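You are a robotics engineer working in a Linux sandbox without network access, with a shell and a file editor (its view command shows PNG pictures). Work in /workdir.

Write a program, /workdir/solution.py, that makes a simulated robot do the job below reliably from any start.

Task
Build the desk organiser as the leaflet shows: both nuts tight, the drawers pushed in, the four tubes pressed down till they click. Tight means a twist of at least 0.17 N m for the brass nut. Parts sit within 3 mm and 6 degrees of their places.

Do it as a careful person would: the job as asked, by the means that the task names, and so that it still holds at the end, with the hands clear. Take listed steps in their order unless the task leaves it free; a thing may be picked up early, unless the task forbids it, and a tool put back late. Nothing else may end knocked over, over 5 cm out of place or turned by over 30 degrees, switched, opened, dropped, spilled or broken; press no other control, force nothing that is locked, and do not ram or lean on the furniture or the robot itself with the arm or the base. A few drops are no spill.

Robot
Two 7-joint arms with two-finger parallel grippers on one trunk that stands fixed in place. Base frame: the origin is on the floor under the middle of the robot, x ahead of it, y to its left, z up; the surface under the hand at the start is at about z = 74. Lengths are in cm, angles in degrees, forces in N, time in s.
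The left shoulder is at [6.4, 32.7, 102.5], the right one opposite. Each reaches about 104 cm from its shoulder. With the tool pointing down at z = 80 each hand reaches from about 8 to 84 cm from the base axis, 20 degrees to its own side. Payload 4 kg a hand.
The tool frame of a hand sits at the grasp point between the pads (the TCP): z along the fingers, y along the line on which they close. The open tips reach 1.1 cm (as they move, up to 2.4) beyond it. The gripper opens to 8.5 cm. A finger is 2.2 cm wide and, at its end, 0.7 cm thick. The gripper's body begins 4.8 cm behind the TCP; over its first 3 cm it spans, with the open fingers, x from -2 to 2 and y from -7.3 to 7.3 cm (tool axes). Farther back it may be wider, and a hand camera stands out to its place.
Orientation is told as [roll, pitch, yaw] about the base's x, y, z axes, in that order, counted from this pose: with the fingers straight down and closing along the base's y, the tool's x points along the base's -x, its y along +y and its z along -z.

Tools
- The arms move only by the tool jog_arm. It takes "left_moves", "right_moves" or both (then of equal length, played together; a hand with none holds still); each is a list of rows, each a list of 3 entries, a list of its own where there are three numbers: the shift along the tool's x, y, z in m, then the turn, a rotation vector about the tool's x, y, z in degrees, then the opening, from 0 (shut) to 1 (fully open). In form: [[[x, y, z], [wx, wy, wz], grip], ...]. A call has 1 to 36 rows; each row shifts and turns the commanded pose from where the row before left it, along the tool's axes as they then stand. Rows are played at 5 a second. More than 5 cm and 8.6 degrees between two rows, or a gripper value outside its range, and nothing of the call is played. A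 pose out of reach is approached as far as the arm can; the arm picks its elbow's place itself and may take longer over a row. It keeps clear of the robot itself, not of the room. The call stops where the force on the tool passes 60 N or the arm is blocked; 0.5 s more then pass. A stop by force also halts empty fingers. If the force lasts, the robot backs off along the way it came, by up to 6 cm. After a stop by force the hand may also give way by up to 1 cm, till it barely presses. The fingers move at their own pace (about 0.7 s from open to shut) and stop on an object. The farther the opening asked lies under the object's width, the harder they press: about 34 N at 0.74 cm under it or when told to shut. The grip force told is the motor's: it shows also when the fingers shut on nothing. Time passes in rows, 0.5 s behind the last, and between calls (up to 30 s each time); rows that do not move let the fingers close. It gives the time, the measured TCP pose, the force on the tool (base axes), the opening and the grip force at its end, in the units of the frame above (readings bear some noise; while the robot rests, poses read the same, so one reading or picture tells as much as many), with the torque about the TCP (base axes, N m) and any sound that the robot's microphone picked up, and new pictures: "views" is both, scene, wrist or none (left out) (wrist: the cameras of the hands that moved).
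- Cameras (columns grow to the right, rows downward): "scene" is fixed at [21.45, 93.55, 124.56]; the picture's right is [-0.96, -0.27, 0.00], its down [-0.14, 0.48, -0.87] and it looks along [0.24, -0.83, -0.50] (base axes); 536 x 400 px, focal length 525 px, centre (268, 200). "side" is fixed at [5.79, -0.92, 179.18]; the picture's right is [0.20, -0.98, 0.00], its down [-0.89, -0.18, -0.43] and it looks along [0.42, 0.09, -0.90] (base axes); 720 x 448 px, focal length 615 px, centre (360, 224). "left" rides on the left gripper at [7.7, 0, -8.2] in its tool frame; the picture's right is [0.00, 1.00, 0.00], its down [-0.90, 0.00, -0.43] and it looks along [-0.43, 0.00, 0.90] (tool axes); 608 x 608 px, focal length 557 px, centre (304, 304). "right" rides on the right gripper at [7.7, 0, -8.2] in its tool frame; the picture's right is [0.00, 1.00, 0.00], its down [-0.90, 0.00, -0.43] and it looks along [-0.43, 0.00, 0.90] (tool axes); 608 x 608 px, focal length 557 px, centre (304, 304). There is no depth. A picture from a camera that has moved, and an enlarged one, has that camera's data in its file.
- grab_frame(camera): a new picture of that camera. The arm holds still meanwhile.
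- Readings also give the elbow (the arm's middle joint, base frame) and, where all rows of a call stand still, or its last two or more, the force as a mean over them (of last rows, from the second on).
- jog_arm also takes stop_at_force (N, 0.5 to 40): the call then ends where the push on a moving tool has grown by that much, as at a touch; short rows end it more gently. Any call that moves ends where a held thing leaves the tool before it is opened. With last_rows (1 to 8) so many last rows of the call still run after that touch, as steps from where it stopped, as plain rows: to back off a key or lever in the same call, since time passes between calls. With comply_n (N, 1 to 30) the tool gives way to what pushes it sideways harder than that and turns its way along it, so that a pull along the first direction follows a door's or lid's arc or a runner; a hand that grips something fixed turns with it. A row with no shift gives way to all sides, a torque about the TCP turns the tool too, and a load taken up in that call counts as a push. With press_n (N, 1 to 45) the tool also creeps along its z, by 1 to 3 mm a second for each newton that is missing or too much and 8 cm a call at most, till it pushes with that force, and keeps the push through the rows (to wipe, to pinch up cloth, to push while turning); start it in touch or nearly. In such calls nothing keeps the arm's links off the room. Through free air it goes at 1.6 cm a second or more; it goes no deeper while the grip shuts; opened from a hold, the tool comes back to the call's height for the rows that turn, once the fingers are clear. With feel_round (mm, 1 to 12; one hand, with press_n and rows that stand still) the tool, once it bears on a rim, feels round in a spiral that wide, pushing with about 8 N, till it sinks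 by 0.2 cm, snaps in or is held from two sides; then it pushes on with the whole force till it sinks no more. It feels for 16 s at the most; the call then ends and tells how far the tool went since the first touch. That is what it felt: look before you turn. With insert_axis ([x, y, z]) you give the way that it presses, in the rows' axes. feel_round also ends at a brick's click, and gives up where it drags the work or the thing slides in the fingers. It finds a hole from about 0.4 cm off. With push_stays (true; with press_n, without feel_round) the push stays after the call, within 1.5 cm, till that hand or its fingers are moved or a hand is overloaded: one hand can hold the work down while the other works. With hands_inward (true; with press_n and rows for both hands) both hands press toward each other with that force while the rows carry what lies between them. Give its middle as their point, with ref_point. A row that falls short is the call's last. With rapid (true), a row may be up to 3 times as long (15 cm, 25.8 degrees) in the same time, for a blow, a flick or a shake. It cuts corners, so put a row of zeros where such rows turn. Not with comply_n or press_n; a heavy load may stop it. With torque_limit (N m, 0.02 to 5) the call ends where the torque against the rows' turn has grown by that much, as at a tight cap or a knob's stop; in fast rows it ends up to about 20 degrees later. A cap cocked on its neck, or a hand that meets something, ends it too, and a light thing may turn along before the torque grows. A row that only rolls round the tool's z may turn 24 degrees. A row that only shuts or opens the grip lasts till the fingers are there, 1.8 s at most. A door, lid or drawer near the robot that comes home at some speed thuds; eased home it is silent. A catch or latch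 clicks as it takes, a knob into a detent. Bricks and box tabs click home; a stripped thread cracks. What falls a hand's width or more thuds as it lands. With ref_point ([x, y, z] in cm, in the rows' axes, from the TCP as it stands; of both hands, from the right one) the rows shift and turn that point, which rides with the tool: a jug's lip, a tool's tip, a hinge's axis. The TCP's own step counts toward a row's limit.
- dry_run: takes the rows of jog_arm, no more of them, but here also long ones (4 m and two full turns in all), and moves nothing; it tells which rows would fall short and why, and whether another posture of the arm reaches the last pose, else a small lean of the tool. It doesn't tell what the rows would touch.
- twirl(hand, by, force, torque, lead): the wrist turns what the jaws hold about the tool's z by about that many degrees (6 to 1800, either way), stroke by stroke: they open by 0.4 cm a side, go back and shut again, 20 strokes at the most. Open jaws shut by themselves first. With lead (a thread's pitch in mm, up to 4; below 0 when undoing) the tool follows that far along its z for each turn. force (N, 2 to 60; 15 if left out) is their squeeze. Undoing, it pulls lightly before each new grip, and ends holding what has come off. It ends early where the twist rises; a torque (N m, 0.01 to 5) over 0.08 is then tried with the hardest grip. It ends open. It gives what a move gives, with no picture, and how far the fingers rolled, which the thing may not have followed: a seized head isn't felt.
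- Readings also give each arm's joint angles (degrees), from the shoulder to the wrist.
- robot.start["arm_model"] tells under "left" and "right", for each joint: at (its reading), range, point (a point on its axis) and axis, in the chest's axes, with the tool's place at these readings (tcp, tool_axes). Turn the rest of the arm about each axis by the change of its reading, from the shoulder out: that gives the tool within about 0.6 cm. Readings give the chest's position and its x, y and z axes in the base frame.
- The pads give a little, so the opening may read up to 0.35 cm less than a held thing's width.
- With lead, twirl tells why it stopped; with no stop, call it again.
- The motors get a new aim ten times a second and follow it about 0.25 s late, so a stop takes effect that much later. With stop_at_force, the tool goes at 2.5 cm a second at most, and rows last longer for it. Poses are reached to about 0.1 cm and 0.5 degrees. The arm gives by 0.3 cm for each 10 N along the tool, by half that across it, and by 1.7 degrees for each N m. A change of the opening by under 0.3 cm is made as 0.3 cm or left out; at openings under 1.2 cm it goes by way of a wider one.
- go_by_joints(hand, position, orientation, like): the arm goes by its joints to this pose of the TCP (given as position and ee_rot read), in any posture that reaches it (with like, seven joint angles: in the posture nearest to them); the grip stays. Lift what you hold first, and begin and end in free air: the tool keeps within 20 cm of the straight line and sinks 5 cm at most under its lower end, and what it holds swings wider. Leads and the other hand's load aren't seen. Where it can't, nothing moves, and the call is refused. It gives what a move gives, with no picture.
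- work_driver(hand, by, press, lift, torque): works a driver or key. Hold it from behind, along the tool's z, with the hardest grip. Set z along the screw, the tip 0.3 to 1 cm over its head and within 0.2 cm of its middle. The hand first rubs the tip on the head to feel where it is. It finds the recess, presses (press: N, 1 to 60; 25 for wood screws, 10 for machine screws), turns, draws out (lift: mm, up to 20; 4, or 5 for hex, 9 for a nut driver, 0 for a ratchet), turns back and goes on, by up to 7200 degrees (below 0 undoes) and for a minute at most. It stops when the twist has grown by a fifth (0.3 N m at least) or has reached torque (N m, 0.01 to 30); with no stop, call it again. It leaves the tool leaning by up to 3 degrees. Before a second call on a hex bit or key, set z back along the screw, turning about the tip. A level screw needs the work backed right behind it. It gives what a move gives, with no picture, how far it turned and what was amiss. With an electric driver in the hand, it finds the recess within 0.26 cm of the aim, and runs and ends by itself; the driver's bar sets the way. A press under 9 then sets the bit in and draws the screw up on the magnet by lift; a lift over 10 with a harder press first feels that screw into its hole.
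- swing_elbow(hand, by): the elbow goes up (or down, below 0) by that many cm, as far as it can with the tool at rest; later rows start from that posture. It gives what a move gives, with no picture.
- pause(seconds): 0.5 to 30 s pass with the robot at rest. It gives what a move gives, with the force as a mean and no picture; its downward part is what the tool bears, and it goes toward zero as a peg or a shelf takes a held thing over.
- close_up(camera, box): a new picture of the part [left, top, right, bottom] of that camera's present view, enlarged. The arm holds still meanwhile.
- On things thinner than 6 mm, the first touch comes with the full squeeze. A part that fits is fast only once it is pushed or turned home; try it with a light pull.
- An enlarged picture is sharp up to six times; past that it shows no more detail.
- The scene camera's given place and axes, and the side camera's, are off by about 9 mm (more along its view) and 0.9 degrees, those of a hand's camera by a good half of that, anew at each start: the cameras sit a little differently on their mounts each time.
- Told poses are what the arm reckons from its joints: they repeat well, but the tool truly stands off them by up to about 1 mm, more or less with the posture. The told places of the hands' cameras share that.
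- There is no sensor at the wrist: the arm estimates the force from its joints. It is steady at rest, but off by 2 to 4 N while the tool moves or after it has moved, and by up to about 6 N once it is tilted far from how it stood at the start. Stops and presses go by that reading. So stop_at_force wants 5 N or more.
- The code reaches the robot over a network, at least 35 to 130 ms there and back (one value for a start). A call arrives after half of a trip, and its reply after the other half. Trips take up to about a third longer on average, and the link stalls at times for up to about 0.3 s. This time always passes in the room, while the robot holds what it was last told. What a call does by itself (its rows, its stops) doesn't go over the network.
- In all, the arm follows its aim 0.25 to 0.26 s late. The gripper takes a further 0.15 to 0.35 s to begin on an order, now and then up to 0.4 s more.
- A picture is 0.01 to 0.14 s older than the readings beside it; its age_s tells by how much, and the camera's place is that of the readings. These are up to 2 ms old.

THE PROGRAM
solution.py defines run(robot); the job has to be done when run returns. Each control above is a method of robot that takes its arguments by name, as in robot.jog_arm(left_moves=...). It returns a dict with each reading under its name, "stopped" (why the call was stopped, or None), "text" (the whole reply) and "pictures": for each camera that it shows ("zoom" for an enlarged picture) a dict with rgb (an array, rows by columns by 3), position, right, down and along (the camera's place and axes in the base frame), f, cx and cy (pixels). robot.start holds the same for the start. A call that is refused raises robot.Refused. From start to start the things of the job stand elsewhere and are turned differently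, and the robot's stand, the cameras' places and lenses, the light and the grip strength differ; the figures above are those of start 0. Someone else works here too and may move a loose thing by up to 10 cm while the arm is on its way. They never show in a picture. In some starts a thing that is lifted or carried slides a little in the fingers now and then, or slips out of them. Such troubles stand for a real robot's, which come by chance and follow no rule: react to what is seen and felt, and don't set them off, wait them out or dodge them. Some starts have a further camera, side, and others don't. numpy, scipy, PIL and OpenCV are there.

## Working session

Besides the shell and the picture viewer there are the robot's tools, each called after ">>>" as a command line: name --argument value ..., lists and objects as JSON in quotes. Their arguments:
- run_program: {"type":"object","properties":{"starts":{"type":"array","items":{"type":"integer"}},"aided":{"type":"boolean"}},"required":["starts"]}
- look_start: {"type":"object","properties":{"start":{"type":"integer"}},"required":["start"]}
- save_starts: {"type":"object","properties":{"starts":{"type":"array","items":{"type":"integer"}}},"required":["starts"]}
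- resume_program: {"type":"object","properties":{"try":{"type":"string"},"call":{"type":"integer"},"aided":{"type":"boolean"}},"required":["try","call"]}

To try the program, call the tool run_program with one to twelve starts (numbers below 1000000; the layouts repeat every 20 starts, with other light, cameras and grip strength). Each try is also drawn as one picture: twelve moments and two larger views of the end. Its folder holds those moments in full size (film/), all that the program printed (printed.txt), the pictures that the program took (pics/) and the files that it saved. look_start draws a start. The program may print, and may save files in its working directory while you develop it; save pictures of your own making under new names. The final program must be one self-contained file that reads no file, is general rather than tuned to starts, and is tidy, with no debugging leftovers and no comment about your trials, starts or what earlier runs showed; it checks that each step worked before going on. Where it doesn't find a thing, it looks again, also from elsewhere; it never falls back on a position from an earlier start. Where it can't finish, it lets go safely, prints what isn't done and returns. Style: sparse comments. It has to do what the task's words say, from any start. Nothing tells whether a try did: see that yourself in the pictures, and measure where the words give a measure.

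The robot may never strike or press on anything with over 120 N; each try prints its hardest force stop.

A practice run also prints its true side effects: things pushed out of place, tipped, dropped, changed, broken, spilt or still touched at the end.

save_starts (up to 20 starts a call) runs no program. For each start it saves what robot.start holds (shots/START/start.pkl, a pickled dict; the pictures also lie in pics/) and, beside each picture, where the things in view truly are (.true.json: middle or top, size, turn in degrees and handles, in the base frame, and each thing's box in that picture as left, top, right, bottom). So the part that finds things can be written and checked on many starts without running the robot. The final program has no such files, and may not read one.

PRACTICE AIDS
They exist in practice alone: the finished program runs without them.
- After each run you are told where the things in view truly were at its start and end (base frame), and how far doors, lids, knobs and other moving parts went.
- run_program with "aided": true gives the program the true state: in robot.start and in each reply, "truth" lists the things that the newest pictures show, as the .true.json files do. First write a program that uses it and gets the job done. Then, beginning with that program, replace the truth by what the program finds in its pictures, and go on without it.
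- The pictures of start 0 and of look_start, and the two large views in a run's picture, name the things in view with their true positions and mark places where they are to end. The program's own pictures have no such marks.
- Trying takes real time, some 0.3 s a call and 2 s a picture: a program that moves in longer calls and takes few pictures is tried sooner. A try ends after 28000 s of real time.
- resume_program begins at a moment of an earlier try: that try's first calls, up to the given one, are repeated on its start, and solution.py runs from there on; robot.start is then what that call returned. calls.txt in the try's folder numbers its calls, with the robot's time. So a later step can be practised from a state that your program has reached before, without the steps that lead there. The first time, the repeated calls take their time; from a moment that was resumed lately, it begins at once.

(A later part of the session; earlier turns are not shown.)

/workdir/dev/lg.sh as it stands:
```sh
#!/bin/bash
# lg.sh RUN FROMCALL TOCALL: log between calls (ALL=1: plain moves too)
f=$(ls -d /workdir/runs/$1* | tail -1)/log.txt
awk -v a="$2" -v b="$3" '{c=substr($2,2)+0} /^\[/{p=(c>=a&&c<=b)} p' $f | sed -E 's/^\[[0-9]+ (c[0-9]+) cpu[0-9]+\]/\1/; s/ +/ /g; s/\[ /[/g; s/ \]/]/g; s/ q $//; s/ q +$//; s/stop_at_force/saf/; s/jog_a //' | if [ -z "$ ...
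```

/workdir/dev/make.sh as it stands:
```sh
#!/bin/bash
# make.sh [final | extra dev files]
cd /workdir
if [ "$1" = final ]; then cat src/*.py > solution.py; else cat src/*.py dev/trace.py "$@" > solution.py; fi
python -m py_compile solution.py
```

>>> run_program --starts '[1020,1021,1023,1025,1027,1029,1030,1032]' --aided true

```text
start 1020: the program ran to its end; ended at 1709 s after 742 calls; force stops 0; side effects: none; picture: runs/048_start1020/film.png
truly, at the start (base frame, cm): organiser floor middle [55.7, 11.0, 77.6], turned -90.0 degrees; handled deck middle [40.0, 11.0, 77.9], turned -90.0 degrees; side wall middle [58.4, 46.7, 77.4], turned -95.0 degrees; side wall middle [58.0, 42.3, 77.4], turned -95.0 degrees; side wall middle [57.5, 37.8, 77.4], turned -95.0 degrees; little drawer middle [43.4, -11.0, 77.2], turned -88.0 degrees; little drawer middle [37.8, -25.2, 77.2], turned -9.0 degrees; forked cheek middle [46.9, 47.8, 77.1], turned -95.0 degrees; forked cheek middle [46.5, 43.4, 77.1], turned -95.0 degrees; tape reel middle [44.7, 34.5, 76.9], turned -95.0 degrees; note divider middle [56.9, 31.3, 78.6], turned -95.0 degrees; brass nut middle [40.9, 50.7, 76.0], turned -67.0 degrees; brass nut middle [39.2, 38.5, 76.0], turned -10.0 degrees; pencil tube middle [58.4, -19.3, 79.4], turned 92.0 degrees; pencil tube middle [58.0, -8.1, 79.4], turned 92.0 degrees; pencil tube middle [53.6, -33.9, 75.5], turned 149.0 degrees
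truly, at the end (base frame, cm): organiser floor middle [55.9, 11.0, 77.6], turned -90.0 degrees; handled deck middle [56.8, 11.0, 83.4], turned -90.0 degrees; side wall middle [56.7, 21.0, 77.4], turned -90.0 degrees; side wall middle [56.8, 11.0, 77.4], turned -90.0 degrees; side wall middle [56.8, 1.0, 77.4], turned -90.0 degrees; little drawer middle [55.6, 16.0, 77.2], turned -90.0 degrees; little drawer middle [55.6, 6.0, 77.2], turned -90.0 degrees; forked cheek middle [56.9, 5.4, 82.2], turned -90.0 degrees; forked cheek middle [56.8, 8.2, 82.2], turned -90.0 degrees; tape reel middle [56.8, 6.8, 83.5], turned -89.0 degrees; note divider middle [56.8, 2.8, 83.7], turned -90.0 degrees; brass nut middle [58.8, -0.9, 81.1], turned -19.0 degrees; brass nut middle [58.7, 22.9, 81.1], turned -54.0 degrees; pencil tube middle [59.4, 18.7, 84.5], turned -141.0 degrees; pencil tube middle [59.5, 14.0, 84.5], turned 123.0 degrees; pencil tube middle [54.0, 18.7, 83.0], turned 31.0 degrees
The organiser is built.

start 1021: the program ran to its end; ended at 2081 s after 870 calls; force stops 0; side effects: none; picture: runs/048_start1021/film.png
truly, at the start (base frame, cm): organiser floor middle [59.6, -0.5, 77.6], turned -92.0 degrees; handled deck middle [45.0, 1.0, 77.9], turned -90.0 degrees; side wall middle [61.2, 37.8, 77.4], turned -89.0 degrees; side wall middle [61.3, 33.3, 77.4], turned -89.0 degrees; side wall middle [61.4, 28.8, 77.4], turned -89.0 degrees; little drawer middle [46.0, -23.0, 77.2], turned -112.0 degrees; little drawer middle [54.2, -37.5, 77.2], turned -71.0 degrees; forked cheek middle [49.7, 37.6, 77.1], turned -89.0 degrees; forked cheek middle [49.8, 33.1, 77.1], turned -89.0 degrees; tape reel middle [49.0, 24.1, 76.9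], turned -89.0 degrees; note divider middle [61.6, 22.3, 78.6], turned -89.0 degrees; brass nut middle [43.6, 40.1, 76.0], turned 16.0 degrees; brass nut middle [45.7, 29.5, 76.0], turned 168.0 degrees; pencil tube middle [65.2, -31.2, 79.4], turned 92.0 degrees; pencil tube middle [64.8, -20.0, 79.4], turned 92.0 degrees; pencil tube middle [65.0, -25.6, 77.9], turned 92.0 degrees
truly, at the end (base frame, cm): organiser floor middle [59.6, -0.6, 77.6], turned -93.0 degrees; handled deck middle [60.5, -0.6, 83.4], turned -93.0 degrees; side wall middle [60.9, 9.3, 77.4], turned -93.0 degrees; side wall middle [60.5, -0.7, 77.4], turned -93.0 degrees; side wall middle [60.0, -10.6, 77.4], turned -93.0 degrees; little drawer middle [59.6, 4.5, 77.2], turned -93.0 degrees; little drawer middle [59.1, -5.5, 77.2], turned -93.0 degrees; forked cheek middle [60.3, -6.2, 82.2], turned -92.0 degrees; forked cheek middle [60.4, -3.4, 82.2], turned -93.0 degrees; tape reel middle [60.3, -4.8, 83.5], turned -93.0 degrees; note divider middle [60.1, -8.8, 83.7], turned -93.0 degrees; brass nut middle [61.9, -12.7, 81.1], turned 49.0 degrees; brass nut middle [63.0, 11.1, 81.1], turned 121.0 degrees; pencil tube middle [63.5, 6.9, 84.5], turned 153.0 degrees; pencil tube middle [63.3, 2.2, 84.5], turned 119.0 degrees; pencil tube middle [58.1, 7.2, 83.0], turned 89.0 degrees
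The organiser is built.

start 1023: the program ran to its end; ended at 2282 s after 933 calls; force stops 0; side effects: none; picture: runs/048_start1023/film.png
truly, at the start (base frame, cm): organiser floor middle [60.6, 1.0, 77.6], turned -90.0 degrees; handled deck middle [45.0, 1.0, 77.9], turned -90.0 degrees; side wall middle [61.9, 36.8, 77.4], turned -97.0 degrees; side wall middle [61.3, 32.4, 77.4], turned -97.0 degrees; side wall middle [60.8, 27.9, 77.4], turned -97.0 degrees; little drawer middle [42.2, -23.7, 77.2], turned -116.0 degrees; little drawer middle [54.3, -37.3, 77.2], turned -37.0 degrees; forked cheek middle [50.5, 38.2, 77.1], turned -97.0 degrees; forked cheek middle [49.9, 33.8, 77.1], turned -97.0 degrees; tape reel middle [47.8, 24.9, 76.9], turned -97.0 degrees; note divider middle [60.0, 21.4, 78.6], turned -97.0 degrees; brass nut middle [44.7, 34.6, 76.0], turned -154.0 degrees; brass nut middle [43.0, 29.9, 76.0], turned -109.0 degrees; pencil tube middle [75.9, -29.6, 75.5], turned 96.0 degrees; pencil tube middle [62.3, -19.4, 79.4], turned 97.0 degrees; pencil tube middle [63.0, -24.9, 77.9], turned 97.0 degrees
truly, at the end (base frame, cm): organiser floor middle [60.6, 1.3, 77.6], turned -90.0 degrees; handled deck middle [61.4, 1.4, 83.4], turned -90.0 degrees; side wall middle [61.5, 11.3, 77.4], turned -90.0 degrees; side wall middle [61.4, 1.3, 77.4], turned 90.0 degrees; side wall middle [61.3, -8.7, 77.4], turned -90.0 degrees; little drawer middle [60.3, 6.4, 77.2], turned -90.0 degrees; little drawer middle [60.2, -3.7, 77.2], turned -90.0 degrees; forked cheek middle [61.4, -4.3, 82.2], turned -90.0 degrees; forked cheek middle [61.4, -1.5, 82.2], turned -90.0 degrees; tape reel middle [61.4, -2.8,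 83.5], turned 90.0 degrees; note divider middle [61.3, -6.9, 83.7], turned -90.0 degrees; brass nut middle [63.3, -10.6, 81.1], turned -107.0 degrees; brass nut middle [63.5, 13.2, 81.1], turned -158.0 degrees; pencil tube middle [64.2, 9.0, 84.5], turned 34.0 degrees; pencil tube middle [64.1, 4.3, 84.5], turned 127.0 degrees; pencil tube middle [58.8, 9.1, 83.0], turned 97.0 degrees
The organiser is built.

start 1025: the program ran to its end; ended at 2948 s after 968 calls; force stops 0; side effects: none; picture: runs/048_start1025/film.png
truly, at the start (base frame, cm): organiser floor middle [64.8, 0.8, 77.6], turned -88.0 degrees; handled deck middle [49.3, 0.9, 77.9], turned -95.0 degrees; side wall middle [66.5, 37.3, 77.4], turned -93.0 degrees; side wall middle [66.3, 32.8, 77.4], turned -93.0 degrees; side wall middle [66.1, 28.3, 77.4], turned -93.0 degrees; little drawer middle [54.3, -21.4, 77.2], turned -90.0 degrees; little drawer middle [54.3, -33.6, 77.2], turned -90.0 degrees; forked cheek middle [55.0, 37.8, 77.1], turned -93.0 degrees; forked cheek middle [54.8, 33.3, 77.1], turned -93.0 degrees; tape reel middle [53.4, 24.4, 76.9], turned -93.0 degrees; note divider middle [65.8, 21.8, 78.6], turned -93.0 degrees; brass nut middle [47.5, 37.1, 76.0], turned 87.0 degrees; brass nut middle [48.2, 41.0, 76.0], turned -13.0 degrees; pencil tube middle [69.0, -30.3, 79.4], turned 90.0 degrees; pencil tube middle [69.0, -19.1, 79.4], turned 90.0 degrees; pencil tube middle [54.0, -43.4, 75.5], turned 177.0 degrees
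truly, at the end (base frame, cm): organiser floor middle [65.1, 0.7, 77.6], turned -89.0 degrees; handled deck middle [66.0, 0.7, 83.4], turned -89.0 degrees; side wall middle [65.8, 10.6, 77.4], turned -89.0 degrees; side wall middle [65.9, 0.7, 77.4], turned -89.0 degrees; side wall middle [66.1, -9.3, 77.4], turned -89.0 degrees; little drawer middle [64.7, 5.6, 77.2], turned -89.0 degrees; little drawer middle [64.9, -4.4, 77.2], turned -89.0 degrees; forked cheek middle [55.0, 37.8, 77.1], turned -93.0 degrees; forked cheek middle [79.5, 18.3, 76.1], turned -87.0 degrees; tape reel middle [53.4, 24.3, 76.9], turned -93.0 degrees; note divider middle [65.8, 21.8, 78.6], turned -93.0 degrees; brass nut middle [67.8, 12.6, 81.1], turned 14.0 degrees; brass nut middle [68.1, -11.2, 81.1], turned -40.0 degrees; pencil tube middle [68.5, 8.4, 84.5], turned 136.0 degrees; pencil tube middle [68.6, 3.7, 84.5], turned 121.0 degrees; pencil tube middle [63.1, 8.3, 83.0], turned 31.0 degrees
Not done: inner cheek, outer cheek, divider, reel

start 1027: the program ran to its end; ended at 1894 s after 805 calls; force stops 0; side effects: none; picture: runs/048_start1027/film.png
truly, at the start (base frame, cm): organiser floor middle [59.9, -2.4, 77.6], turned -90.0 degrees; handled deck middle [45.8, -2.6, 77.9], turned -93.0 degrees; side wall middle [64.3, 32.8, 77.4], turned -90.0 degrees; side wall middle [64.3, 28.3, 77.4], turned -90.0 degrees; side wall middle [64.3, 23.8, 77.4], turned -90.0 degrees; little drawer middle [49.3, -26.4, 77.2], turned -90.0 degrees; little drawer middle [47.1, -39.8, 77.2], turned -15.0 degrees; forked cheek middle [52.8, 32.8, 77.1], turned -90.0 degrees; forked cheek middle [52.8, 28.3, 77.1], turned -90.0 degrees; tape reel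 middle [51.8, 19.3, 76.9], turned -90.0 degrees; note divider middle [64.3, 17.3, 78.6], turned -90.0 degrees; brass nut middle [54.1, 23.9, 76.0], turned 84.0 degrees; brass nut middle [45.1, 27.9, 76.0], turned -170.0 degrees; pencil tube middle [79.3, -37.7, 75.5], turned -74.0 degrees; pencil tube middle [64.0, -24.1, 79.4], turned 90.0 degrees; pencil tube middle [53.2, -49.6, 75.5], turned -19.0 degrees
truly, at the end (base frame, cm): organiser floor middle [60.4, -5.0, 77.6], turned -89.0 degrees; handled deck middle [61.3, -5.0, 83.4], turned -88.0 degrees; side wall middle [61.0, 5.0, 77.4], turned -88.0 degrees; side wall middle [61.3, -5.0, 77.4], turned -88.0 degrees; side wall middle [61.5, -15.0, 77.4], turned -88.0 degrees; little drawer middle [60.0, 0.0, 77.2], turned -88.0 degrees; little drawer middle [60.2, -10.0, 77.2], turned -88.0 degrees; forked cheek middle [61.4, -10.6, 82.2], turned -88.0 degrees; forked cheek middle [61.3, -7.8, 82.2], turned -88.0 degrees; tape reel middle [61.4, -9.2, 83.5], turned -88.0 degrees; note divider middle [61.5, -13.2, 83.7], turned -88.0 degrees; brass nut middle [62.9, 7.0, 81.1], turned -96.0 degrees; brass nut middle [63.6, -16.8, 81.1], turned -110.0 degrees; pencil tube middle [63.7, 2.8, 84.5], turned 121.0 degrees; pencil tube middle [63.9, -1.9, 84.5], turned 123.0 degrees; pencil tube middle [58.3, 2.6, 83.0], turned 146.0 degrees
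The organiser is built.

start 1029: the program ran to its end; ended at 1646 s after 681 calls; force stops 0; side effects: og nut0 on the floor; picture: runs/048_start1029/film.png
truly, at the start (base frame, cm): organiser floor middle [45.6, 1.0, 77.6], turned -90.0 degrees; handled deck middle [31.5, 1.0, 77.9], turned -89.0 degrees; side wall middle [46.9, 37.4, 77.4], turned -89.0 degrees; side wall middle [47.1, 32.9, 77.4], turned -89.0 degrees; side wall middle [47.2, 28.4, 77.4], turned -89.0 degrees; little drawer middle [35.1, -20.9, 77.2], turned -89.0 degrees; little drawer middle [39.8, -33.2, 77.2], turned 85.0 degrees; forked cheek middle [35.5, 37.1, 77.1], turned -89.0 degrees; forked cheek middle [35.6, 32.6, 77.1], turned -89.0 degrees; tape reel middle [34.8, 23.5, 76.9], turned -89.0 degrees; note divider middle [47.3, 21.9, 78.6], turned -89.0 degrees; brass nut middle [32.7, 28.2, 76.0], turned 103.0 degrees; brass nut middle [28.7, 34.7, 76.0], turned -115.0 degrees; pencil tube middle [50.0, -29.5, 79.4], turned 91.0 degrees; pencil tube middle [49.8, -18.3, 79.4], turned 91.0 degrees; pencil tube middle [34.3, -43.6, 75.5], turned 126.0 degrees
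truly, at the end (base frame, cm): organiser floor middle [45.7, 1.0, 77.6], turned -90.0 degrees; handled deck middle [46.5, 1.0, 83.4], turned -90.0 degrees; side wall middle [46.5, 11.0, 77.4], turned -90.0 degrees; side wall middle [46.5, 1.0, 77.4], turned -90.0 degrees; side wall middle [46.5, -9.0, 77.4], turned -90.0 degrees; little drawer middle [35.1, -20.9, 77.2], turned -89.0 degrees; little drawer middle [39.8, -33.2, 77.2], turned 85.0 degrees; forked cheek middle [35.5, 37.1, 77.1], turned -89.0 degrees; forked cheek middle [35.6, 32.6, 77.1], turned -89.0 degrees; tape reel middle [34.8, 23.5, 76.9], turned -89.0 degrees; note divider middle [47.3, 21.9, 78.6], turned -89.0 degrees; brass nut middle [65.4, 64.5, 1.3], turned -48.0 degrees; brass nut middle [28.7, 34.7, 76.0], turned -115.0 degrees; pencil tube middle [50.0, -29.5, 79.4], turned 91.0 degrees; pencil tube middle [49.8, -18.3, 79.4], turned 91.0 degrees; pencil tube middle [34.3, -43.6, 75.5], turned 126.0 degrees
Not done: left nut, right nut, left drawer, right

start 1030: the program ran to its end; ended at 1771 s after 706 calls; force stops 0; side effects: none; picture: runs/048_start1030/film.png
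truly, at the start (base frame, cm): organiser floor middle [45.1, -8.8, 77.6], turned -89.0 degrees; handled deck middle [29.5, -8.5, 77.9], turned -90.0 degrees; side wall middle [47.3, 26.8, 77.4], turned -91.0 degrees; side wall middle [47.3, 22.3, 77.4], turned -91.0 degrees; side wall middle [47.2, 17.8, 77.4], turned -91.0 degrees; little drawer middle [32.3, -30.8, 77.2], turned -180.0 degrees; little drawer middle [30.3, -42.4, 77.2], turned 88.0 degrees; forked cheek middle [35.8, 26.9, 77.1], turned -91.0 degrees; forked cheek middle [35.8, 22.4, 77.1], turned -91.0 degrees; tape reel middle [34.7, 13.4, 76.9], turned -91.0 degrees; note divider middle [47.2, 11.3, 78.6], turned -91.0 degrees; brass nut middle [28.8, 28.8, 76.0], turned -74.0 degrees; brass nut middle [28.2, 19.9, 76.0], turned 89.0 degrees; pencil tube middle [49.0, -40.3, 79.4], turned 90.0 degrees; pencil tube middle [49.0, -29.1, 79.4], turned 90.0 degrees; pencil tube middle [38.8, -53.3, 75.5], turned 180.0 degrees
truly, at the end (base frame, cm): organiser floor middle [45.1, -8.7, 77.6], turned -89.0 degrees; handled deck middle [46.0, -8.6, 83.4], turned -89.0 degrees; side wall middle [45.8, 1.4, 77.4], turned -89.0 degrees; side wall middle [46.0, -8.6, 77.4], turned -89.0 degrees; side wall middle [46.2, -18.6, 77.4], turned -89.0 degrees; little drawer middle [44.7, -3.6, 77.2], turned -89.0 degrees; little drawer middle [45.0, -13.6, 77.2], turned -89.0 degrees; forked cheek middle [46.2, -14.2, 82.2], turned -89.0 degrees; forked cheek middle [46.1, -11.4, 82.2], turned -89.0 degrees; tape reel middle [46.1, -12.8, 83.5], turned -89.0 degrees; note divider middle [46.2, -16.8, 83.7], turned -89.0 degrees; brass nut middle [48.3, -20.5, 81.1], turned -19.0 degrees; brass nut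 middle [47.7, 3.3, 81.1], turned -70.0 degrees; pencil tube middle [48.5, -0.8, 84.5], turned 60.0 degrees; pencil tube middle [48.6, -5.5, 84.5], turned 126.0 degrees; pencil tube middle [43.1, -1.0, 83.0], turned 136.0 degrees
The organiser is built.

start 1032: the program ran to its end; ended at 1850 s after 815 calls; force stops 0; side effects: none; picture: runs/048_start1032/film.png
truly, at the start (base frame, cm): organiser floor middle [60.7, 11.0, 77.6], turned -90.0 degrees; handled deck middle [45.0, 11.0, 77.9], turned -90.0 degrees; side wall middle [63.7, 48.3, 77.4], turned -88.0 degrees; side wall middle [63.8, 43.8, 77.4], turned -88.0 degrees; side wall middle [64.0, 39.3, 77.4], turned -88.0 degrees; little drawer middle [49.3, -11.4, 77.2], turned -90.0 degrees; little drawer middle [47.2, -25.6, 77.2], turned 20.0 degrees; forked cheek middle [52.2, 47.9, 77.1], turned -88.0 degrees; forked cheek middle [52.3, 43.4, 77.1], turned -88.0 degrees; tape reel middle [51.7, 34.3, 76.9], turned -88.0 degrees; note divider middle [64.2, 32.8, 78.6], turned -88.0 degrees; brass nut middle [44.7, 46.6, 76.0], turned 92.0 degrees; brass nut middle [53.5, 39.4, 76.0], turned 89.0 degrees; pencil tube middle [64.0, -20.3, 79.4], turned 90.0 degrees; pencil tube middle [64.0, -9.1, 79.4], turned 90.0 degrees; pencil tube middle [60.3, -33.8, 75.5], turned 155.0 degrees
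truly, at the end (base frame, cm): organiser floor middle [60.6, 11.0, 77.6], turned -89.0 degrees; handled deck middle [61.4, 11.0, 83.4], turned -89.0 degrees; side wall middle [61.3, 21.0, 77.4], turned -89.0 degrees; side wall middle [61.4, 11.0, 77.4], turned -89.0 degrees; side wall middle [61.5, 1.0, 77.4], turned -89.0 degrees; little drawer middle [60.2, 16.0, 77.2], turned -89.0 degrees; little drawer middle [60.3, 6.0, 77.2], turned -89.0 degrees; forked cheek middle [61.5, 5.4, 82.2], turned -89.0 degrees; forked cheek middle [61.5, 8.2, 82.2], turned -89.0 degrees; tape reel middle [61.5, 6.8, 83.5], turned -89.0 degrees; note divider middle [61.5, 2.8, 83.7], turned -89.0 degrees; brass nut middle [63.5, -0.8, 81.1], turned 135.0 degrees; brass nut middle [63.3, 23.0, 81.1], turned -26.0 degrees; pencil tube middle [64.0, 18.8, 84.5], turned 90.0 degrees; pencil tube middle [64.1, 14.1, 84.5], turned 121.0 degrees; pencil tube middle [58.6, 18.7, 83.0], turned -42.0 degrees
The organiser is built.
```

```bash
cd /workdir && dev/make.sh; for d in runs/048_*; do echo "$(basename $d): $(grep "PRINT\|HARN" $d/log.txt | sed 's/.*PRINT//; s/.*HARNESS drop \([a-z]*\).*/ <\1>/' | grep -v 'is built\|slipped out' | uniq -c | sed 's/^ *1 //; s/^ *//' | tr '\n' ';' | cut -c1-520)"; done; W=130 dev/lg.sh 048_start1025 600 980 | grep "PRINT\|HARN\|find cheek\|SETD\|DRAG\|PASS\|PICK" | head -24;  W=130 dev/lg.sh 048_start1029 150 330 | grep "PRINT\|HARN\|find nut\|SETD\|DRAG\|PASS\|PICK" | head
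```

```text
048_start1020: <wall>;2  right wall: the left hand was stopped on its way;<wall>;<deck>;<drawer>;<pink>;
048_start1021: <nut>;<pink>;<cheek>;<divider>;divider: the left hand was stopped on its way;<reel>;reel: the reel is not where it was;reel: the left hand does not reach [ 44.   2. 102.];reel: the left hand does not reach [ 44.   2. 108.];
048_start1023: <wall>;<deck>;2  deck: the deck lies otherwise than it seemed;deck: the fingers missed the deck;<reel>;reel: the reel is not where it was;
048_start1025: <wall>;left nut: the fingers met something on their way to the nut;<drawer>;<cheek>;inner cheek: no way to hold the inner cheek was found;outer cheek: no way to hold the outer cheek was found;inner cheek: no way to hold the inner cheek was found;outer cheek: the cheek is not where it was;outer cheek: no way to hold the outer cheek was found;inner cheek: no way to hold the inner cheek was found;outer cheek: no way to hold the outer cheek was found;inner cheek: no way to hold the inner cheek was found;outer cheek: no
048_start1027: <nut>;<drawer>;left drawer: the drawer lies otherwise than it seemed;<yellow>;<divider>;
048_start1029: <nut>;8  left nut: no loose nut is to be seen;left nut: given up;Not done: left nut, right nut, left drawer, right drawer, green tube, yellow tube, blue tube, pink tube, inner cheek, outer cheek, divider, reel;
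048_start1030: <deck>;left drawer: the drawer is not where it was;<yellow>;<blue>;outer cheek: the cheek does not go into its place;
048_start1032: <wall>;<drawer>;<green>;<yellow>;<cheek>;
c615 PICK blue right tool [68.57 -19.19 83.85] yaw 15 tilt 15 pt [0. 0. 7.2] w 2.95 cost 0.28
c640 PICK pink right tool [68.53 -30.43 83.9] yaw 15 tilt 15 pt [0. 0. 7.2] w 2.95 cost 0.28
c659 PICK cheek left tool [54.84 33.29 80.73] yaw -3 tilt 0 pt [0. 0. 3.4] w 0.6 cost 3.00
c667 FIT 175 find cheek [123] [55.82 33.21 75.93] y177.6 t14.2 q0.73 s0.76 c0.88 n182 
c669 FIT 177 find cheek [124] [54.74 33.31 76.13] y176.7 t2.0 q0.78 s0.80 c0.89 n263 
c675 HARNESS drop cheek 7 of 18 [63.51 5.78 97.69]
c676 PRINT inner cheek: the cheek slipped out of the fingers
c686 FIT 178 find cheek [125, 126] [66.21 6.47 80.43] y0.6 t7.9 q0.65 s0.67 c0.90 n243 
c697 FIT 179 find cheek [127, 128, 129] [66.52 1.72 82.36] y-55.9 t4.9 q0.59 s0.72 c0.73 n552 
c704 FIT 180 find cheek [130, 131] [64.11 0.44 80.92] y-3.6 t2.9 q0.67 s0.68 c0.92 n298 
c715 FIT 181 find cheek [132, 133, 134] [64.55 0.49 80.56] y-4.7 t8.2 q0.68 s0.70 c0.89 n404 
c715 DRAG lift False [65. 0. 81.] 8
c715 PRINT inner cheek: no way to hold the inner cheek was found
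c722 FIT 182 find cheek [135, 136] [63.13 0.81 82.53] y-67.4 t87.9 q0.61 s0.67 c0.83 n410 
c733 FIT 183 find cheek [137, 138, 139] [65.9 0.96 85.85] y0.8 t165.0 q0.65 s0.66 c0.92 n361 
c740 FIT 184 find cheek [140, 141] [64.03 0.47 81.11] y175.2 t4.1 q0.64 s0.65 c0.92 n246 
c751 FIT 185 find cheek [142, 143, 144] [66.38 1. 85.84] y-1.2 t163.0 q0.70 s0.71 c0.91 n380 
c751 DRAG lift False [66. 1. 86.] 163
c751 PRINT outer cheek: no way to hold the outer cheek was found
c758 FIT 186 find cheek [145, 146] [65.09 0.68 80.62] y0.6 t6.3 q0.64 s0.72 c0.80 n335 
c769 FIT 187 find cheek [147, 148, 149] [66.27 1. 85.84] y-178.2 t169.6 q0.65 s0.70 c0.84 n414 
c776 FIT 188 find cheek [150, 151] [65.96 0.62 86.55] y0.8 t177.2 q0.85 s0.88 c0.90 n133 
c787 FIT 189 find cheek [152, 153, 154] [66.73 0.91 84.98] y175.6 t168.6 q0.70 s0.71 c0.94 n333 
c787 DRAG lift False [67. 1. 85.] 169
c156 HARNESS drop nut 8 of 10 [48.47 12.88 85.94]
c157 PRINT left nut: the nut slipped out of the fingers
c169 find nut nothing
c175 find nut nothing
c184 find nut nothing
c196 FIT 43 find nut [37, 38] [57.04 -47.44 77.41] y28.5 t119.9 q0.56 s0.81 c0.67 n51 
c207 find nut nothing
c215 find nut nothing
c226 find nut nothing
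c234 find nut nothing
```

```bash
cd /workdir && for r in 1020 1021; do n=$(grep -n "was stopped on its way" runs/048_start$r/log.txt | head -1 | cut -d: -f1); sed -n "$((n-7)),$((n))p" runs/048_start$r/log.txt | cut -c1-330; echo; done; n=$(grep -n "does not reach" runs/048_start1021/log.txt | head -1 | cut -d: -f1); sed -n "$((n-14)),$((n))p" runs/048_start1021/log.txt | cut -c1-250
```

```text
[202 c81 cpu45]   look 15 left [55.98  3.01 82.54] y180.0 t165.0
[202 c81 cpu46]   FIT 19 held wall [15] [56.37  3.02 78.56] y179.8 t0.4 q0.62 s0.64 c0.90 n117 d[-0.   -0.03 -0.    0.13 -0.07 -0.  ]
[202 c81 cpu46]      in tool [0.02 0.03 1.63] [0.07 0.25 0.03] [0.64, 0.52, 0.61, 0.67, 0.5]
[202 c81 cpu46]   FIT 20 base organiser [15] [56.61 11.02 74.02] y0.1 t0.0 q0.96 s0.98 c0.98 n171 d[ 0.15 -0.04  0.01 -0.04 -0.03 -0.  ]
[202 c81 cpu46]      goal [56.22  0.99 79.31]
[204 c82 cpu46]      jog_a l 2  [56.07  0.67 82.35] [  0.2 -15.6  -0.2] F [-2.9  0.4 14.4] w 0.71 32.8 q  
[206 c83 cpu46]      jog_a l 2  [56.13  0.28 82.14] [ -0.9 -15.5  -0.1] F [-4.8 -5.9 24.3] w 0.76 34.3 q  
[206 c83 cpu46] PRINT right wall: the left hand was stopped on its way

[1394 c590 cpu157]      jog_a l 20  [59.63 -8.77 90.41] [ -0.1 -15.4  -2.4] F [ 0.9  1.5 -0.9] w 1.59 0.0 q [  28   54  -36   59 -137  -68  -61] 
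[1394 c590 cpu157]  HARNESS drop divider 16 of 16 [59.63 -8.77 90.41]
[1395 c591 cpu157]      jog_a l 1  [59.64 -8.81 90.46] [ -0.2 -15.4  -2.4] F [2.2 2.4 2.5] w 0.0 16.4 q  
[1395 c591 cpu157] PRINT divider: the divider slipped out of the fingers
[1396 c592 cpu157]    ! pause l 0 {'seconds': 0.5} [59.63 -8.81 90.46] [ -0.1 -15.4  -2.4] F [2.9 2.3 2.1] w 0.0 15.9 q [  28   54  -36   59 -137  -68  -61] 
[1397 c593 cpu157]    ! pause r 0 {'seconds': 0.5} [ 25.96 -56.07 105.93] [ 0.3 -0.2 -2.4] F [ 0.4 -1.1  1.2] w 1.59 0.1 q [-122   24  -98  103 -156  -82   17] 
[1398 c594 cpu157]    ! jog_a l 3  [58.48 -8.76 94.61] [ -0.2 -15.4  -2.4] F [ 0.2  2.9 -0.8] w 0.0 21.0 q  ['stopped in row 3 (left hand): the held thing left the tool; the commanded pose is now the measured one']
[1398 c594 cpu157] PRINT divider: the left hand was stopped on its way

[1947 c816 cpu309]   FIT 189 held reel [156] [60.35 -4.85 87.24] y-2.2 t0.4 q0.69 s0.90 c0.71 n136 d[ 0.   -0.01  0.03 -0.2   0.08 -0.05]
[1947 c816 cpu309]      in tool [ 0.04 -0.    1.33] [-0.    0.2   0.03] [0.9, 0.9, 0.9, 0.69, 0.7]
[1947 c816 cpu310]   FIT 190 base organiser [156] [60.52 -0.62 73.99] y-2.6 t0.0 q0.77 s0.80 c0.87 n584 d[ 0.07  0.06  0.    0.01  0.   -0.1 ]
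[1947 c816 cpu310]      goal [60.34 -4.78 84.82]
[1949 c817 cpu310]      jog_a r 2  [60.31 -4.75 87.69] [-0.1 -0.3 87.7] F [-1.1 -0.1  0.5] w 4.77 26.4 q  
[1950 c818 cpu310]      jog_a l 1  [ 25.81  55.91 106.03] [ 0.1 -0.1  0.2] F [2.4 1.8 0.1] w 8.51 0.0 q  
[1950 c819 cpu310]     dry left left hand would fall short: row 14 (row 14: the arm would meet the other arm; short by 1.9 cm and 1.0 degrees; no clear posture reaches the last pose 
[1954 c820 cpu310]      jog_a l 13  [ 39.92  25.89 108.03] [0.3 0.1 0.2] F [ 1.7  4.  -0.6] w 8.51 0.1 q [123 -21  90  96  21  84 145] 
[1956 c821 cpu310]      go_by l 0  [ 45.49  23.7  108.01] [  0.1 -29.9 -22.4] F [ 0.7  2.1 -0.3] w 8.51 0.0 q [ 91 -22  60 115  30  49 161] 
[1956 c822 cpu310]     dry left left hand would fall short: row 6 (row 6: the arm would meet the other arm; short by 1.5 cm and 0.0 degrees; no clear posture reaches the last pose fr
[1965 c823 cpu310]      go_by l 0  [ 45.51  23.71 107.98] [  0.2 -29.9 -22.4] F [ 1.6 -0.1 -1. ] w 8.51 0.1 q [ -85   19 -111  112   25   46  167] 
[1965 c824 cpu310]     dry left left hand would fall short: row 6 (row 6: the arm would meet the other arm; short by 1.5 cm and 0.0 degrees; no clear posture reaches the last pose fr
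[1976 c825 cpu310]      go_by l 0  [ 45.5   23.74 108.01] [ -0.1 -30.2 -22.5] F [0.1 3.5 1. ] w 8.51 0.1 q [  62  -11   46  115 -174  -43    4] 
[1976 c826 cpu310]     dry left left hand would fall short: row 7 (row 7: the arm would meet the other arm; short by 1.6 cm and 0.0 degrees; no clear posture reaches the last pose fr
[1976 c826 cpu310] PRINT reel: the left hand does not reach [ 44.   2. 102.]
```

```bash
cd /workdir && wc -l src/*.py && cat dev/make.sh && cat src/f_world.py
```

```text
   138 src/a_math.py
    83 src/b_arm.py
   222 src/c_hand.py
   244 src/d_parts.py
   382 src/e_vision.py
   289 src/f_world.py
   271 src/g_grasps.py
   223 src/h_eyes.py
   264 src/i_handling.py
   423 src/j_builder.py
  2539 total
#!/bin/bash
# make.sh [final | extra dev files]
cd /workdir
if [ "$1" = final ]; then cat src/*.py > solution.py; else cat src/*.py dev/trace.py "$@" > solution.py; fi
python -m py_compile solution.py


def resting(kind, axis=X, degrees=0.0):
    R = turn(axis, degrees)
    return Pose((0, 0, -(SHAPES[kind].corners @ R[2]).min()), R)


# How things may rest: the pose on their support, the period of the yaw, the search step, and whether in a slot.
RESTS = {
    "floor": [(Pose(), 360, 1.0, False)],
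    "deck": [(Pose(), 360, 1.0, False)],
    "reel": [(Pose(1.6 * Z), 180, 0.45, True), (resting("reel"), 180, 0.45, False),
             (resting("reel", X, 63.5), 360, 0.45, False), (resting("reel", X, 90), 0, 0.45, False)],
    "nut": [(Pose(), 0, 0.3, False), (resting("nut", X, 180), 0, 0.3, False), (resting("nut", Y, 90), 360, 0.3, False)],
    "drawer": [(Pose(), 360, 0.7, False)] + [(resting("drawer", *r), 360, 0.7, False)
                                             for r in ((X, 90), (X, -90), (Y, 90), (X, 180))],
    **{kind: [(Pose(), 180, 0.35, True), (resting(kind, X, 90), period, 0.5, False)]
       for kind, period in (("wall", 180), ("cheek", 360), ("divider", 360))},
    **{kind: [(Pose(), 0, 0.45, True), (resting(kind, Y, 90), 360, 0.5, False), (resting(kind, X, 180), 0, 0.45, False)]
       for kind in TUBE_LENGTHS},
}
# How they may also stand after a fall.
ODD_RESTS = {
    "deck": [Pose((ROD_TOP - 0.5) * Z), *(resting("deck", Y, a) for a in (40, -40, 115, -115, 95, -95, 70, -70))],
    **{kind: [resting(kind, Y, a) for a in leans]
       for kind, leans in (("wall", (0, 90)), ("cheek", (0, 180, 85)), ("divider", (0, 180, 90)))},
}
KIT = {"divider": 1, "reel": 1, "drawer": 2, "wall": 3, "cheek": 2, "blue": 1, "pink": 1, "green": 1, "yellow": 1, "nut": 2}
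PLATFORMS = {"board": BOARD_TOP, "floor": FLOOR_TOP, "deck": DECK_THICKNESS}
ROUND = {"nut": Z, "reel": Y, **{kind: Z for kind in TUBE_LENGTHS}}
SEEN, SURE, CERTAIN, FINE = 0.5, 0.66, 0.78, 0.25
PAD_LINES = [((-1.07, 0.01, -0.6), (-1.07, 0.01, -2.2)), ((-0.5, 0, -0.04), (0.55, 0, -0.04)),
             ((1.02, 0.2, -0.24), (1.02, 0.55, -0.24))]


def lookalikes(kind):
    """The turns that leave most of a part's outline as it is."""
    height = {"nut": 1.8, "drawer": 3.93, "divider": 7.5, "cheek": 4.4, **TUBE_LENGTHS}.get(kind)
    spins = [Pose(R=turn(Z, a)) for a in {"drawer": (90, 180, 270), "deck": (180,)}.get(kind, ())]
    return spins + [Pose(height * Z, turn(Y, 180)) @ s for s in [Pose(), *spins] if height]


class Thing:
    def __init__(self, kind, pose):
        self.kind, self.shape, self.pose = kind, SHAPES[kind], pose
        self.seat, self.sure = None, True

    @property
    def middle(self):
        return self.pose @ self.shape.middle


def grid(low, high, step):
    return np.stack(np.meshgrid(*(np.arange(a, b + 1e-6, step) for a, b in zip(low, high))), -1).reshape(-1, 2)


def overlap(a, pose_a, b, pose_b):
    if norm(pose_a @ a.middle - pose_b @ b.middle) > a.radius + b.radius:
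        return False
    inner = (pose_b.inv @ pose_a) @ (a.skin[:, :3] - 0.15 * a.skin[:, 3:])
    return (clearance(b.prisms, inner) < 0.1).mean() > 0.3


def distinct(fits, count, least):
    """The best fits that are not in each other's way."""
    kept = []
    for fit in sorted(fits, key=lambda f: -f.quality):
        pairs = [(fit.shape, fit.pose, k.shape, k.pose) for k in kept]
        if len(kept) < count and fit.quality > least and not any(room_between(*p) < -0.15 or overlap(*p) for p in pairs):
            kept.append(fit)
    return kept


class World:
    """What is known of the things on the table; a thing in a hand is not among them."""

    def __init__(self):
        self.table, self.things = 74.0, []

    def all(self, kind):
        return [t for t in self.things if t.kind == kind]

    def loose(self):
        return [t for t in self.things if t.kind in KIT and not t.seat]

    def add(self, kind, pose):
        self.things.append(Thing(kind, pose))
        return self.things[-1]

    def blockers(self, skip=()):
        return [(t.shape, t.pose, -0.03 if t.kind in PLATFORMS else 0.05)
                for t in self.things if t not in skip and t.kind != "leaflet"]

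    def level(self, spots, skip=()):
        """The height of what a thing would rest on at these spots."""
        z = np.full(len(spots), self.table)
        for t in self.things:
            if t.kind in PLATFORMS and t not in skip:
                local = (t.pose.inv @ lifted(spots, t.pose.p[2]))[:, :2]
                on = ((local > t.shape.low[:2]) & (local < t.shape.high[:2])).all(1)
                z[on] = np.maximum(z[on], t.pose.p[2] + PLATFORMS[t.kind])
        return z

    def room(self, shape, pose, skip=()):
        """The least gap to the other things; flat supports count as a little farther, as their height is well known."""
        gaps = [(pose @ shape.corners)[:, 2].min() - self.table + 0.08]
        gaps += [room_between(shape, pose, t.shape, t.pose) + 0.08 * (t.kind in PLATFORMS) for t in self.things if t not in skip]
        return min(gaps)

    def taken(self, kind, pose, skip):
        """Whether a known thing already fills this place."""
        return any(overlap(SHAPES[kind], pose, t.shape, t.pose)
                   for t in self.things if t not in skip and t.kind not in PLATFORMS and t.kind != "leaflet")

    def fit(self, kind, pose, views, skip=(), extra=(), reach=0.4, slack=1.0):
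        spin = 0.3 if kind in ROUND and pose.tilt < 10 else 4
        prior = spread((0.6, 0.6, 0.15 * slack), (slack, slack, spin), pose.R.T)
        if kind in ROUND:
            prior[3:, 3:] += 10 * np.outer(ROUND[kind], ROUND[kind])
        return Fit(SHAPES[kind], pose, views, prior, self.blockers(skip) + list(extra), reach)

    def settled(self, kind, pose, skip=()):
        """The nearest pose in which the thing rests squarely on what is under it."""
        shape = SHAPES[kind]
        if kind in ROUND:
            axis = pose.R @ ROUND[kind]
            up = np.sign(axis[2]) * axis if abs(axis[2]) > 0.7 else unit(Z - axis[2] * axis)
        else:
            up = max(np.vstack([pose.R.T, -pose.R.T]), key=lambda a: a[2])
        R = aligning(up, Z) @ pose.R
        p = pose @ shape.middle - R @ shape.middle
        heights = [-(shape.corners @ R[2]).min()] + [r.p[2] for r, *_, slotted in RESTS[kind] if slotted]
        level = self.level((pose @ shape.middle)[None, :2], skip)[0]
        return Pose((*p[:2], min(level + np.array(heights), key=lambda z: abs(z - p[2]))), R)

    def refit(self, kind, pose, views, skip=(), extra=()):
        """Fits a loose thing anew; it counts as resting squarely unless the pictures tell against that."""
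        free = self.fit(kind, pose, views, skip, extra, slack=3)
        square = self.fit(kind, self.settled(kind, free.pose, skip), views, skip, extra, 0.25, 0.15)
        return square if square.support > free.support - 0.08 else free

    def right_way_round(self, kind, fit, skip):
        """The fit itself, or that of a lookalike pose if it matches clearly better."""
        def merit(f):
            corners = f.pose @ f.shape.corners
            sunk = self.level((f.pose @ f.shape.middle)[None, :2], skip)[0] - corners[:, 2].min() if kind == "nut" else 0
            # An upturned drawer shows no edge that an upright one lacks.
            upturned = kind == "drawer" and f.pose.tilt > 150
            return (f.quality + 0.15 * f.marks + 1.5 * f.contrast * (kind in ROUND) + 0.03 * (f is fit)
                    - 0.13 * upturned - 0.6 * np.clip(sunk - 0.15, 0, 0.3))

        return max([fit] + [self.fit(kind, fit.pose @ twin, fit.views, skip, reach=0.25) for twin in lookalikes(kind)], key=merit)

    def organiser(self):
        """The floor with what is built in, and the other things as blockers."""
        built = [t for t in self.things if t.seat]
        plates = [t for t in built if t.kind in ("floor", "wall", "deck", "cheek", "divider")]
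        shape = Assembly([(t.shape, t.seat) for t in plates], [(t.shape, t.seat) for t in built if t not in plates])
        return shape, self.blockers(built)

    def fit_organiser(self, pose, views, extra=(), reach=0.4, slack=1.0, rise=0.06):
        shape, blockers = self.organiser()
        prior = spread((0.6, 0.6, rise * slack), (0.15 * slack, 0.15 * slack, 2), pose.R.T)
        return Fit(shape, pose, views, prior, blockers + list(extra), reach, flat(*pose.p[:2], self.table, pose.yaw))

    def find(self, kind, views, low, high, skip=(), yaws=None, count=1, loose=False, least=SEEN):
        """Up to count fits of a kind of thing whose middle lies between low and high, best first."""
        shape, fits = SHAPES[kind], []
        odd = [(rest, 360, RESTS[kind][-1][2], False) for rest in ODD_RESTS.get(kind, ()) if loose]
        for rest, period, step, slotted in RESTS[kind] + odd:
            spots = grid(low, high, step)
            spots = lifted(spots, self.table if kind in PLATFORMS else self.level(spots, skip))
            for t in self.things:
                if t not in skip and t.kind not in PLATFORMS and t.kind != "leaflet":
                    spots = spots[clearance(t.shape.prisms, t.pose.inv @ (spots + 0.3 * Z)) > 0.1]
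            pitch = np.degrees(1.2 * step / shape.radius)
            turns = np.arange(0, period or 1, pitch)
            if slotted:
                spots = spots[spots[:, 2] > self.table + 0.5]
                turns = [t.pose.yaw for t in self.things if t.kind in ("board", "floor")] if period else turns
            elif yaws is not None:
                turns = np.arange(yaws[0], yaws[1], pitch)
            poses = [f for view in views for f in search(view, shape, rest, turns, spots, step, count + 2, loose)]
            tried = []
            for _, pose in sorted(poses, key=lambda f: -f[0]):
                if len(tried) < 4 * count + 4 and not self.taken(kind, pose, skip) and not any(
                        norm(pose.p - p.p) < step and (not period or abs(wrap(pose.gap(p)[1], period)) < 12) for p in tried):
                    tried.append(pose)
                    fits.append(self.fit(kind, pose, views, skip, reach=0.8 * step, slack=1 + 4 * loose).discount())
            kept = distinct(fits, count, SEEN)
            if len(kept) == count and kept[-1].quality > CERTAIN:
                break
        if loose and len(views) > 1 and not (len(kept) == count and kept[-1].quality > 0.85):
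            for fit in sorted(fits, key=lambda f: -f.quality)[:3 + count]:
                showing = [v for v in views if v.inside(v.project(fit.pose @ shape.middle))] or views
                pose = tumble(showing, shape, fit.pose)
                if not self.taken(kind, pose, skip) and (pose @ shape.corners)[:, 2].min() > self.table - 0.5:
                    fits.append(self.fit(kind, pose, views, skip, reach=0.25, slack=5).discount())
                    fits[-1].support -= 0.04
        return [self.right_way_round(kind, fit, skip) for fit in distinct(fits, count, least)]

    def update_near(self, thing, views):
        """Finds the loose parts round a thing anew, as it may have knocked them."""
        for other in self.loose():
            if other is not thing and room_between(thing.shape, thing.pose, other.shape, other.pose, 2.5) < 2.5:
                fits, spot = [self.fit(other.kind, other.pose, views, [other], slack=3)], other.middle[:2]
                if fits[0].support < 0.75:
                    fits += self.find(other.kind, views, spot - 4, spot + 4, [other], loose=True, least=0.45)
                best = max(fits, key=lambda f: f.support)
                if best.support > 0.55 and best.count > 30:
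                    other.pose = best.pose
                other.sure &= best.support > 0.75

    def best_cover(self, spots, marks, half):
        """The oblong of this half size that holds most of the marks on a fine grid: their share, and its pose."""
        marks = np.float32(marks).reshape(-1, int((spots[:, 1] == spots[0, 1]).sum()))
        window, best = lifted(grid((-22, -22), (22, 22), FINE), 0), []
        for yaw in range(-30, 31, 2):
            inside = np.clip((half - abs(window @ turn(Z, yaw))[:, :2]).min(1) + 0.5, 0, 1)
            kernel = np.float32(inside / inside.sum()).reshape(round(44 / FINE) + 1, -1)
            cover = cv2.filter2D(marks, -1, kernel, borderType=cv2.BORDER_CONSTANT)
            best.append((cover.max(), flat(*spots[cover.argmax(), :2], self.table, yaw)))
        return max(best, key=lambda b: b[0])

    def find_board(self, views, low, high):
        """The tray that the parts come on, from the patch of its colour."""
        shape, spots = SHAPES["board"], lifted(grid(low, high, FINE), self.table + BOARD_TOP)
        patch = np.any([view.sample(view.paint("board") > 0.7, spots) > 0 for view in views], axis=0)
        cover, pose = self.best_cover(spots, patch, shape.high[:2])
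        if cover < 0.35:
            return None
        pose = Fit(shape, pose, views, spread((1, 1, 0.01), (0.01, 0.01, 2)), self.blockers(), 1.0).pose
        return flat(*pose.p[:2], self.table, pose.yaw)

    def find_leaflet(self, views, low, high):
        """The standing leaflet, from the dark line at its foot."""
        spots, disc = lifted(grid(low, high, FINE), self.table), np.ones((9, 9), np.uint8)
        lines = [cv2.morphologyEx(np.log(view.smooth[..., 1]), cv2.MORPH_BLACKHAT, disc) > 0.12 for view in views]
        marks = np.array([view.sample(cv2.dilate(np.uint8(line), disc[:5, :5]), spots) for view, line in zip(views, lines)])
        cover, pose = self.best_cover(spots, (marks > 0).sum(0) / ((marks >= 0).sum(0) + 0.5), vec(0, 21))
        return pose if cover > 0.4 else None


def pad_outline(opening):
    """Edge rows along the silhouette of both fingertips, as the hand's camera sees them."""
    h, tip, rows = opening / 2, tip_reach(opening), []
    for side, (a, b) in itertools.product((1, -1), PAD_LINES):
        a, b = (vec(x, side * (h + y), tip + z) for x, y, z in (a, b))
        rows += [np.r_[a + t * (b - a), unit(b - a), X, Z, 0] for t in np.linspace(0, 1, 8)]
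    return np.array(rows)


def calibrate(mount, views, things):
    """The camera's place on the hand, and the flat things' poses, from the fingertips and from views from several sides."""
    poses, pads = [t.pose for t in things], pad_outline(FULL_OPENING)
    still, brightest = copy.copy(views[0]), np.max([v.smooth for v in views], axis=0)
    for reach in (0, 0, 30, 5, 3):
        sights, rough = [], not reach
        for view, (i, thing) in itertools.product(views, enumerate(things)):
            view.camera, pose = view.tool @ mount, poses[i]
            if rough:
                middle, yaws = (pose @ thing.shape.middle)[:2], pose.yaw + vec(-1.5, 0, 1.5)
                spots = lifted(grid(middle - 2.5, middle + 2.5, 0.5), pose.p[2])
                pose = next((p for _, p in search(view, thing.shape, Pose(), yaws, spots, 0.5, 1, True)), pose)
            fit = Fit(thing.shape, pose, [view], spread((1, 1, 1), (1, 1, 2)), reach=0.5 if rough else 0.25)
            if fit.quality > 0.7 and fit.count > 120:
                noise = np.linalg.inv(fit.information) + np.diag([0.05] * 3 + [0.1] * 3) ** 2
                sights.append((view.tool, view.camera.inv @ fit.pose, i, np.linalg.cholesky(np.linalg.inv(noise)).T))
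        # The wide search must not see the edges within the dark fingers.
        still.camera, still.smooth = mount, np.maximum(brightest, np.float32(0.55 * still.white + 12) * (reach > 9))
        targets, normals, weights = still.find_edges(pads, Pose(), reach or 1)

        def unpack(x):
            return CAMERA.nudged(x[:6]), [flat(a, b, x[6], yaw) for a, b, yaw in x[7:].reshape(-1, 3)]

        def misses(x):
            still.camera, at = unpack(x)
            outline = ((targets - still.project(pads[:, :3])) * normals).sum(1) * np.minimum(weights, 1) * bool(reach) / 2
            return np.concatenate([x[:6] / np.repeat((0.9, 0.5), 3), (x[6:] - first[6:]) / 5, outline]
                                  + [w @ (tool @ still.camera @ seen).offset(at[i]) for tool, seen, i, w in sights])

        first = np.concatenate([CAMERA.offset(mount), poses[0].p[2:]] + [np.r_[p.p[:2], p.yaw] for p in poses])
        x = least_squares(misses, first, loss="soft_l1", f_scale=1.5).x
        mount, poses = unpack(x)
    for view in views:
        view.camera = view.tool @ mount
    fingers, others = np.split(abs(misses(x)[len(x):]), [len(pads)])
    good = (others.reshape(-1, 6).max(1) < 3) & (((fingers < 0.7) & (weights > 0.3)).mean() > 0.75)
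    return mount, poses, len({id(s[0]) for s, ok in zip(sights, good) if ok})
```

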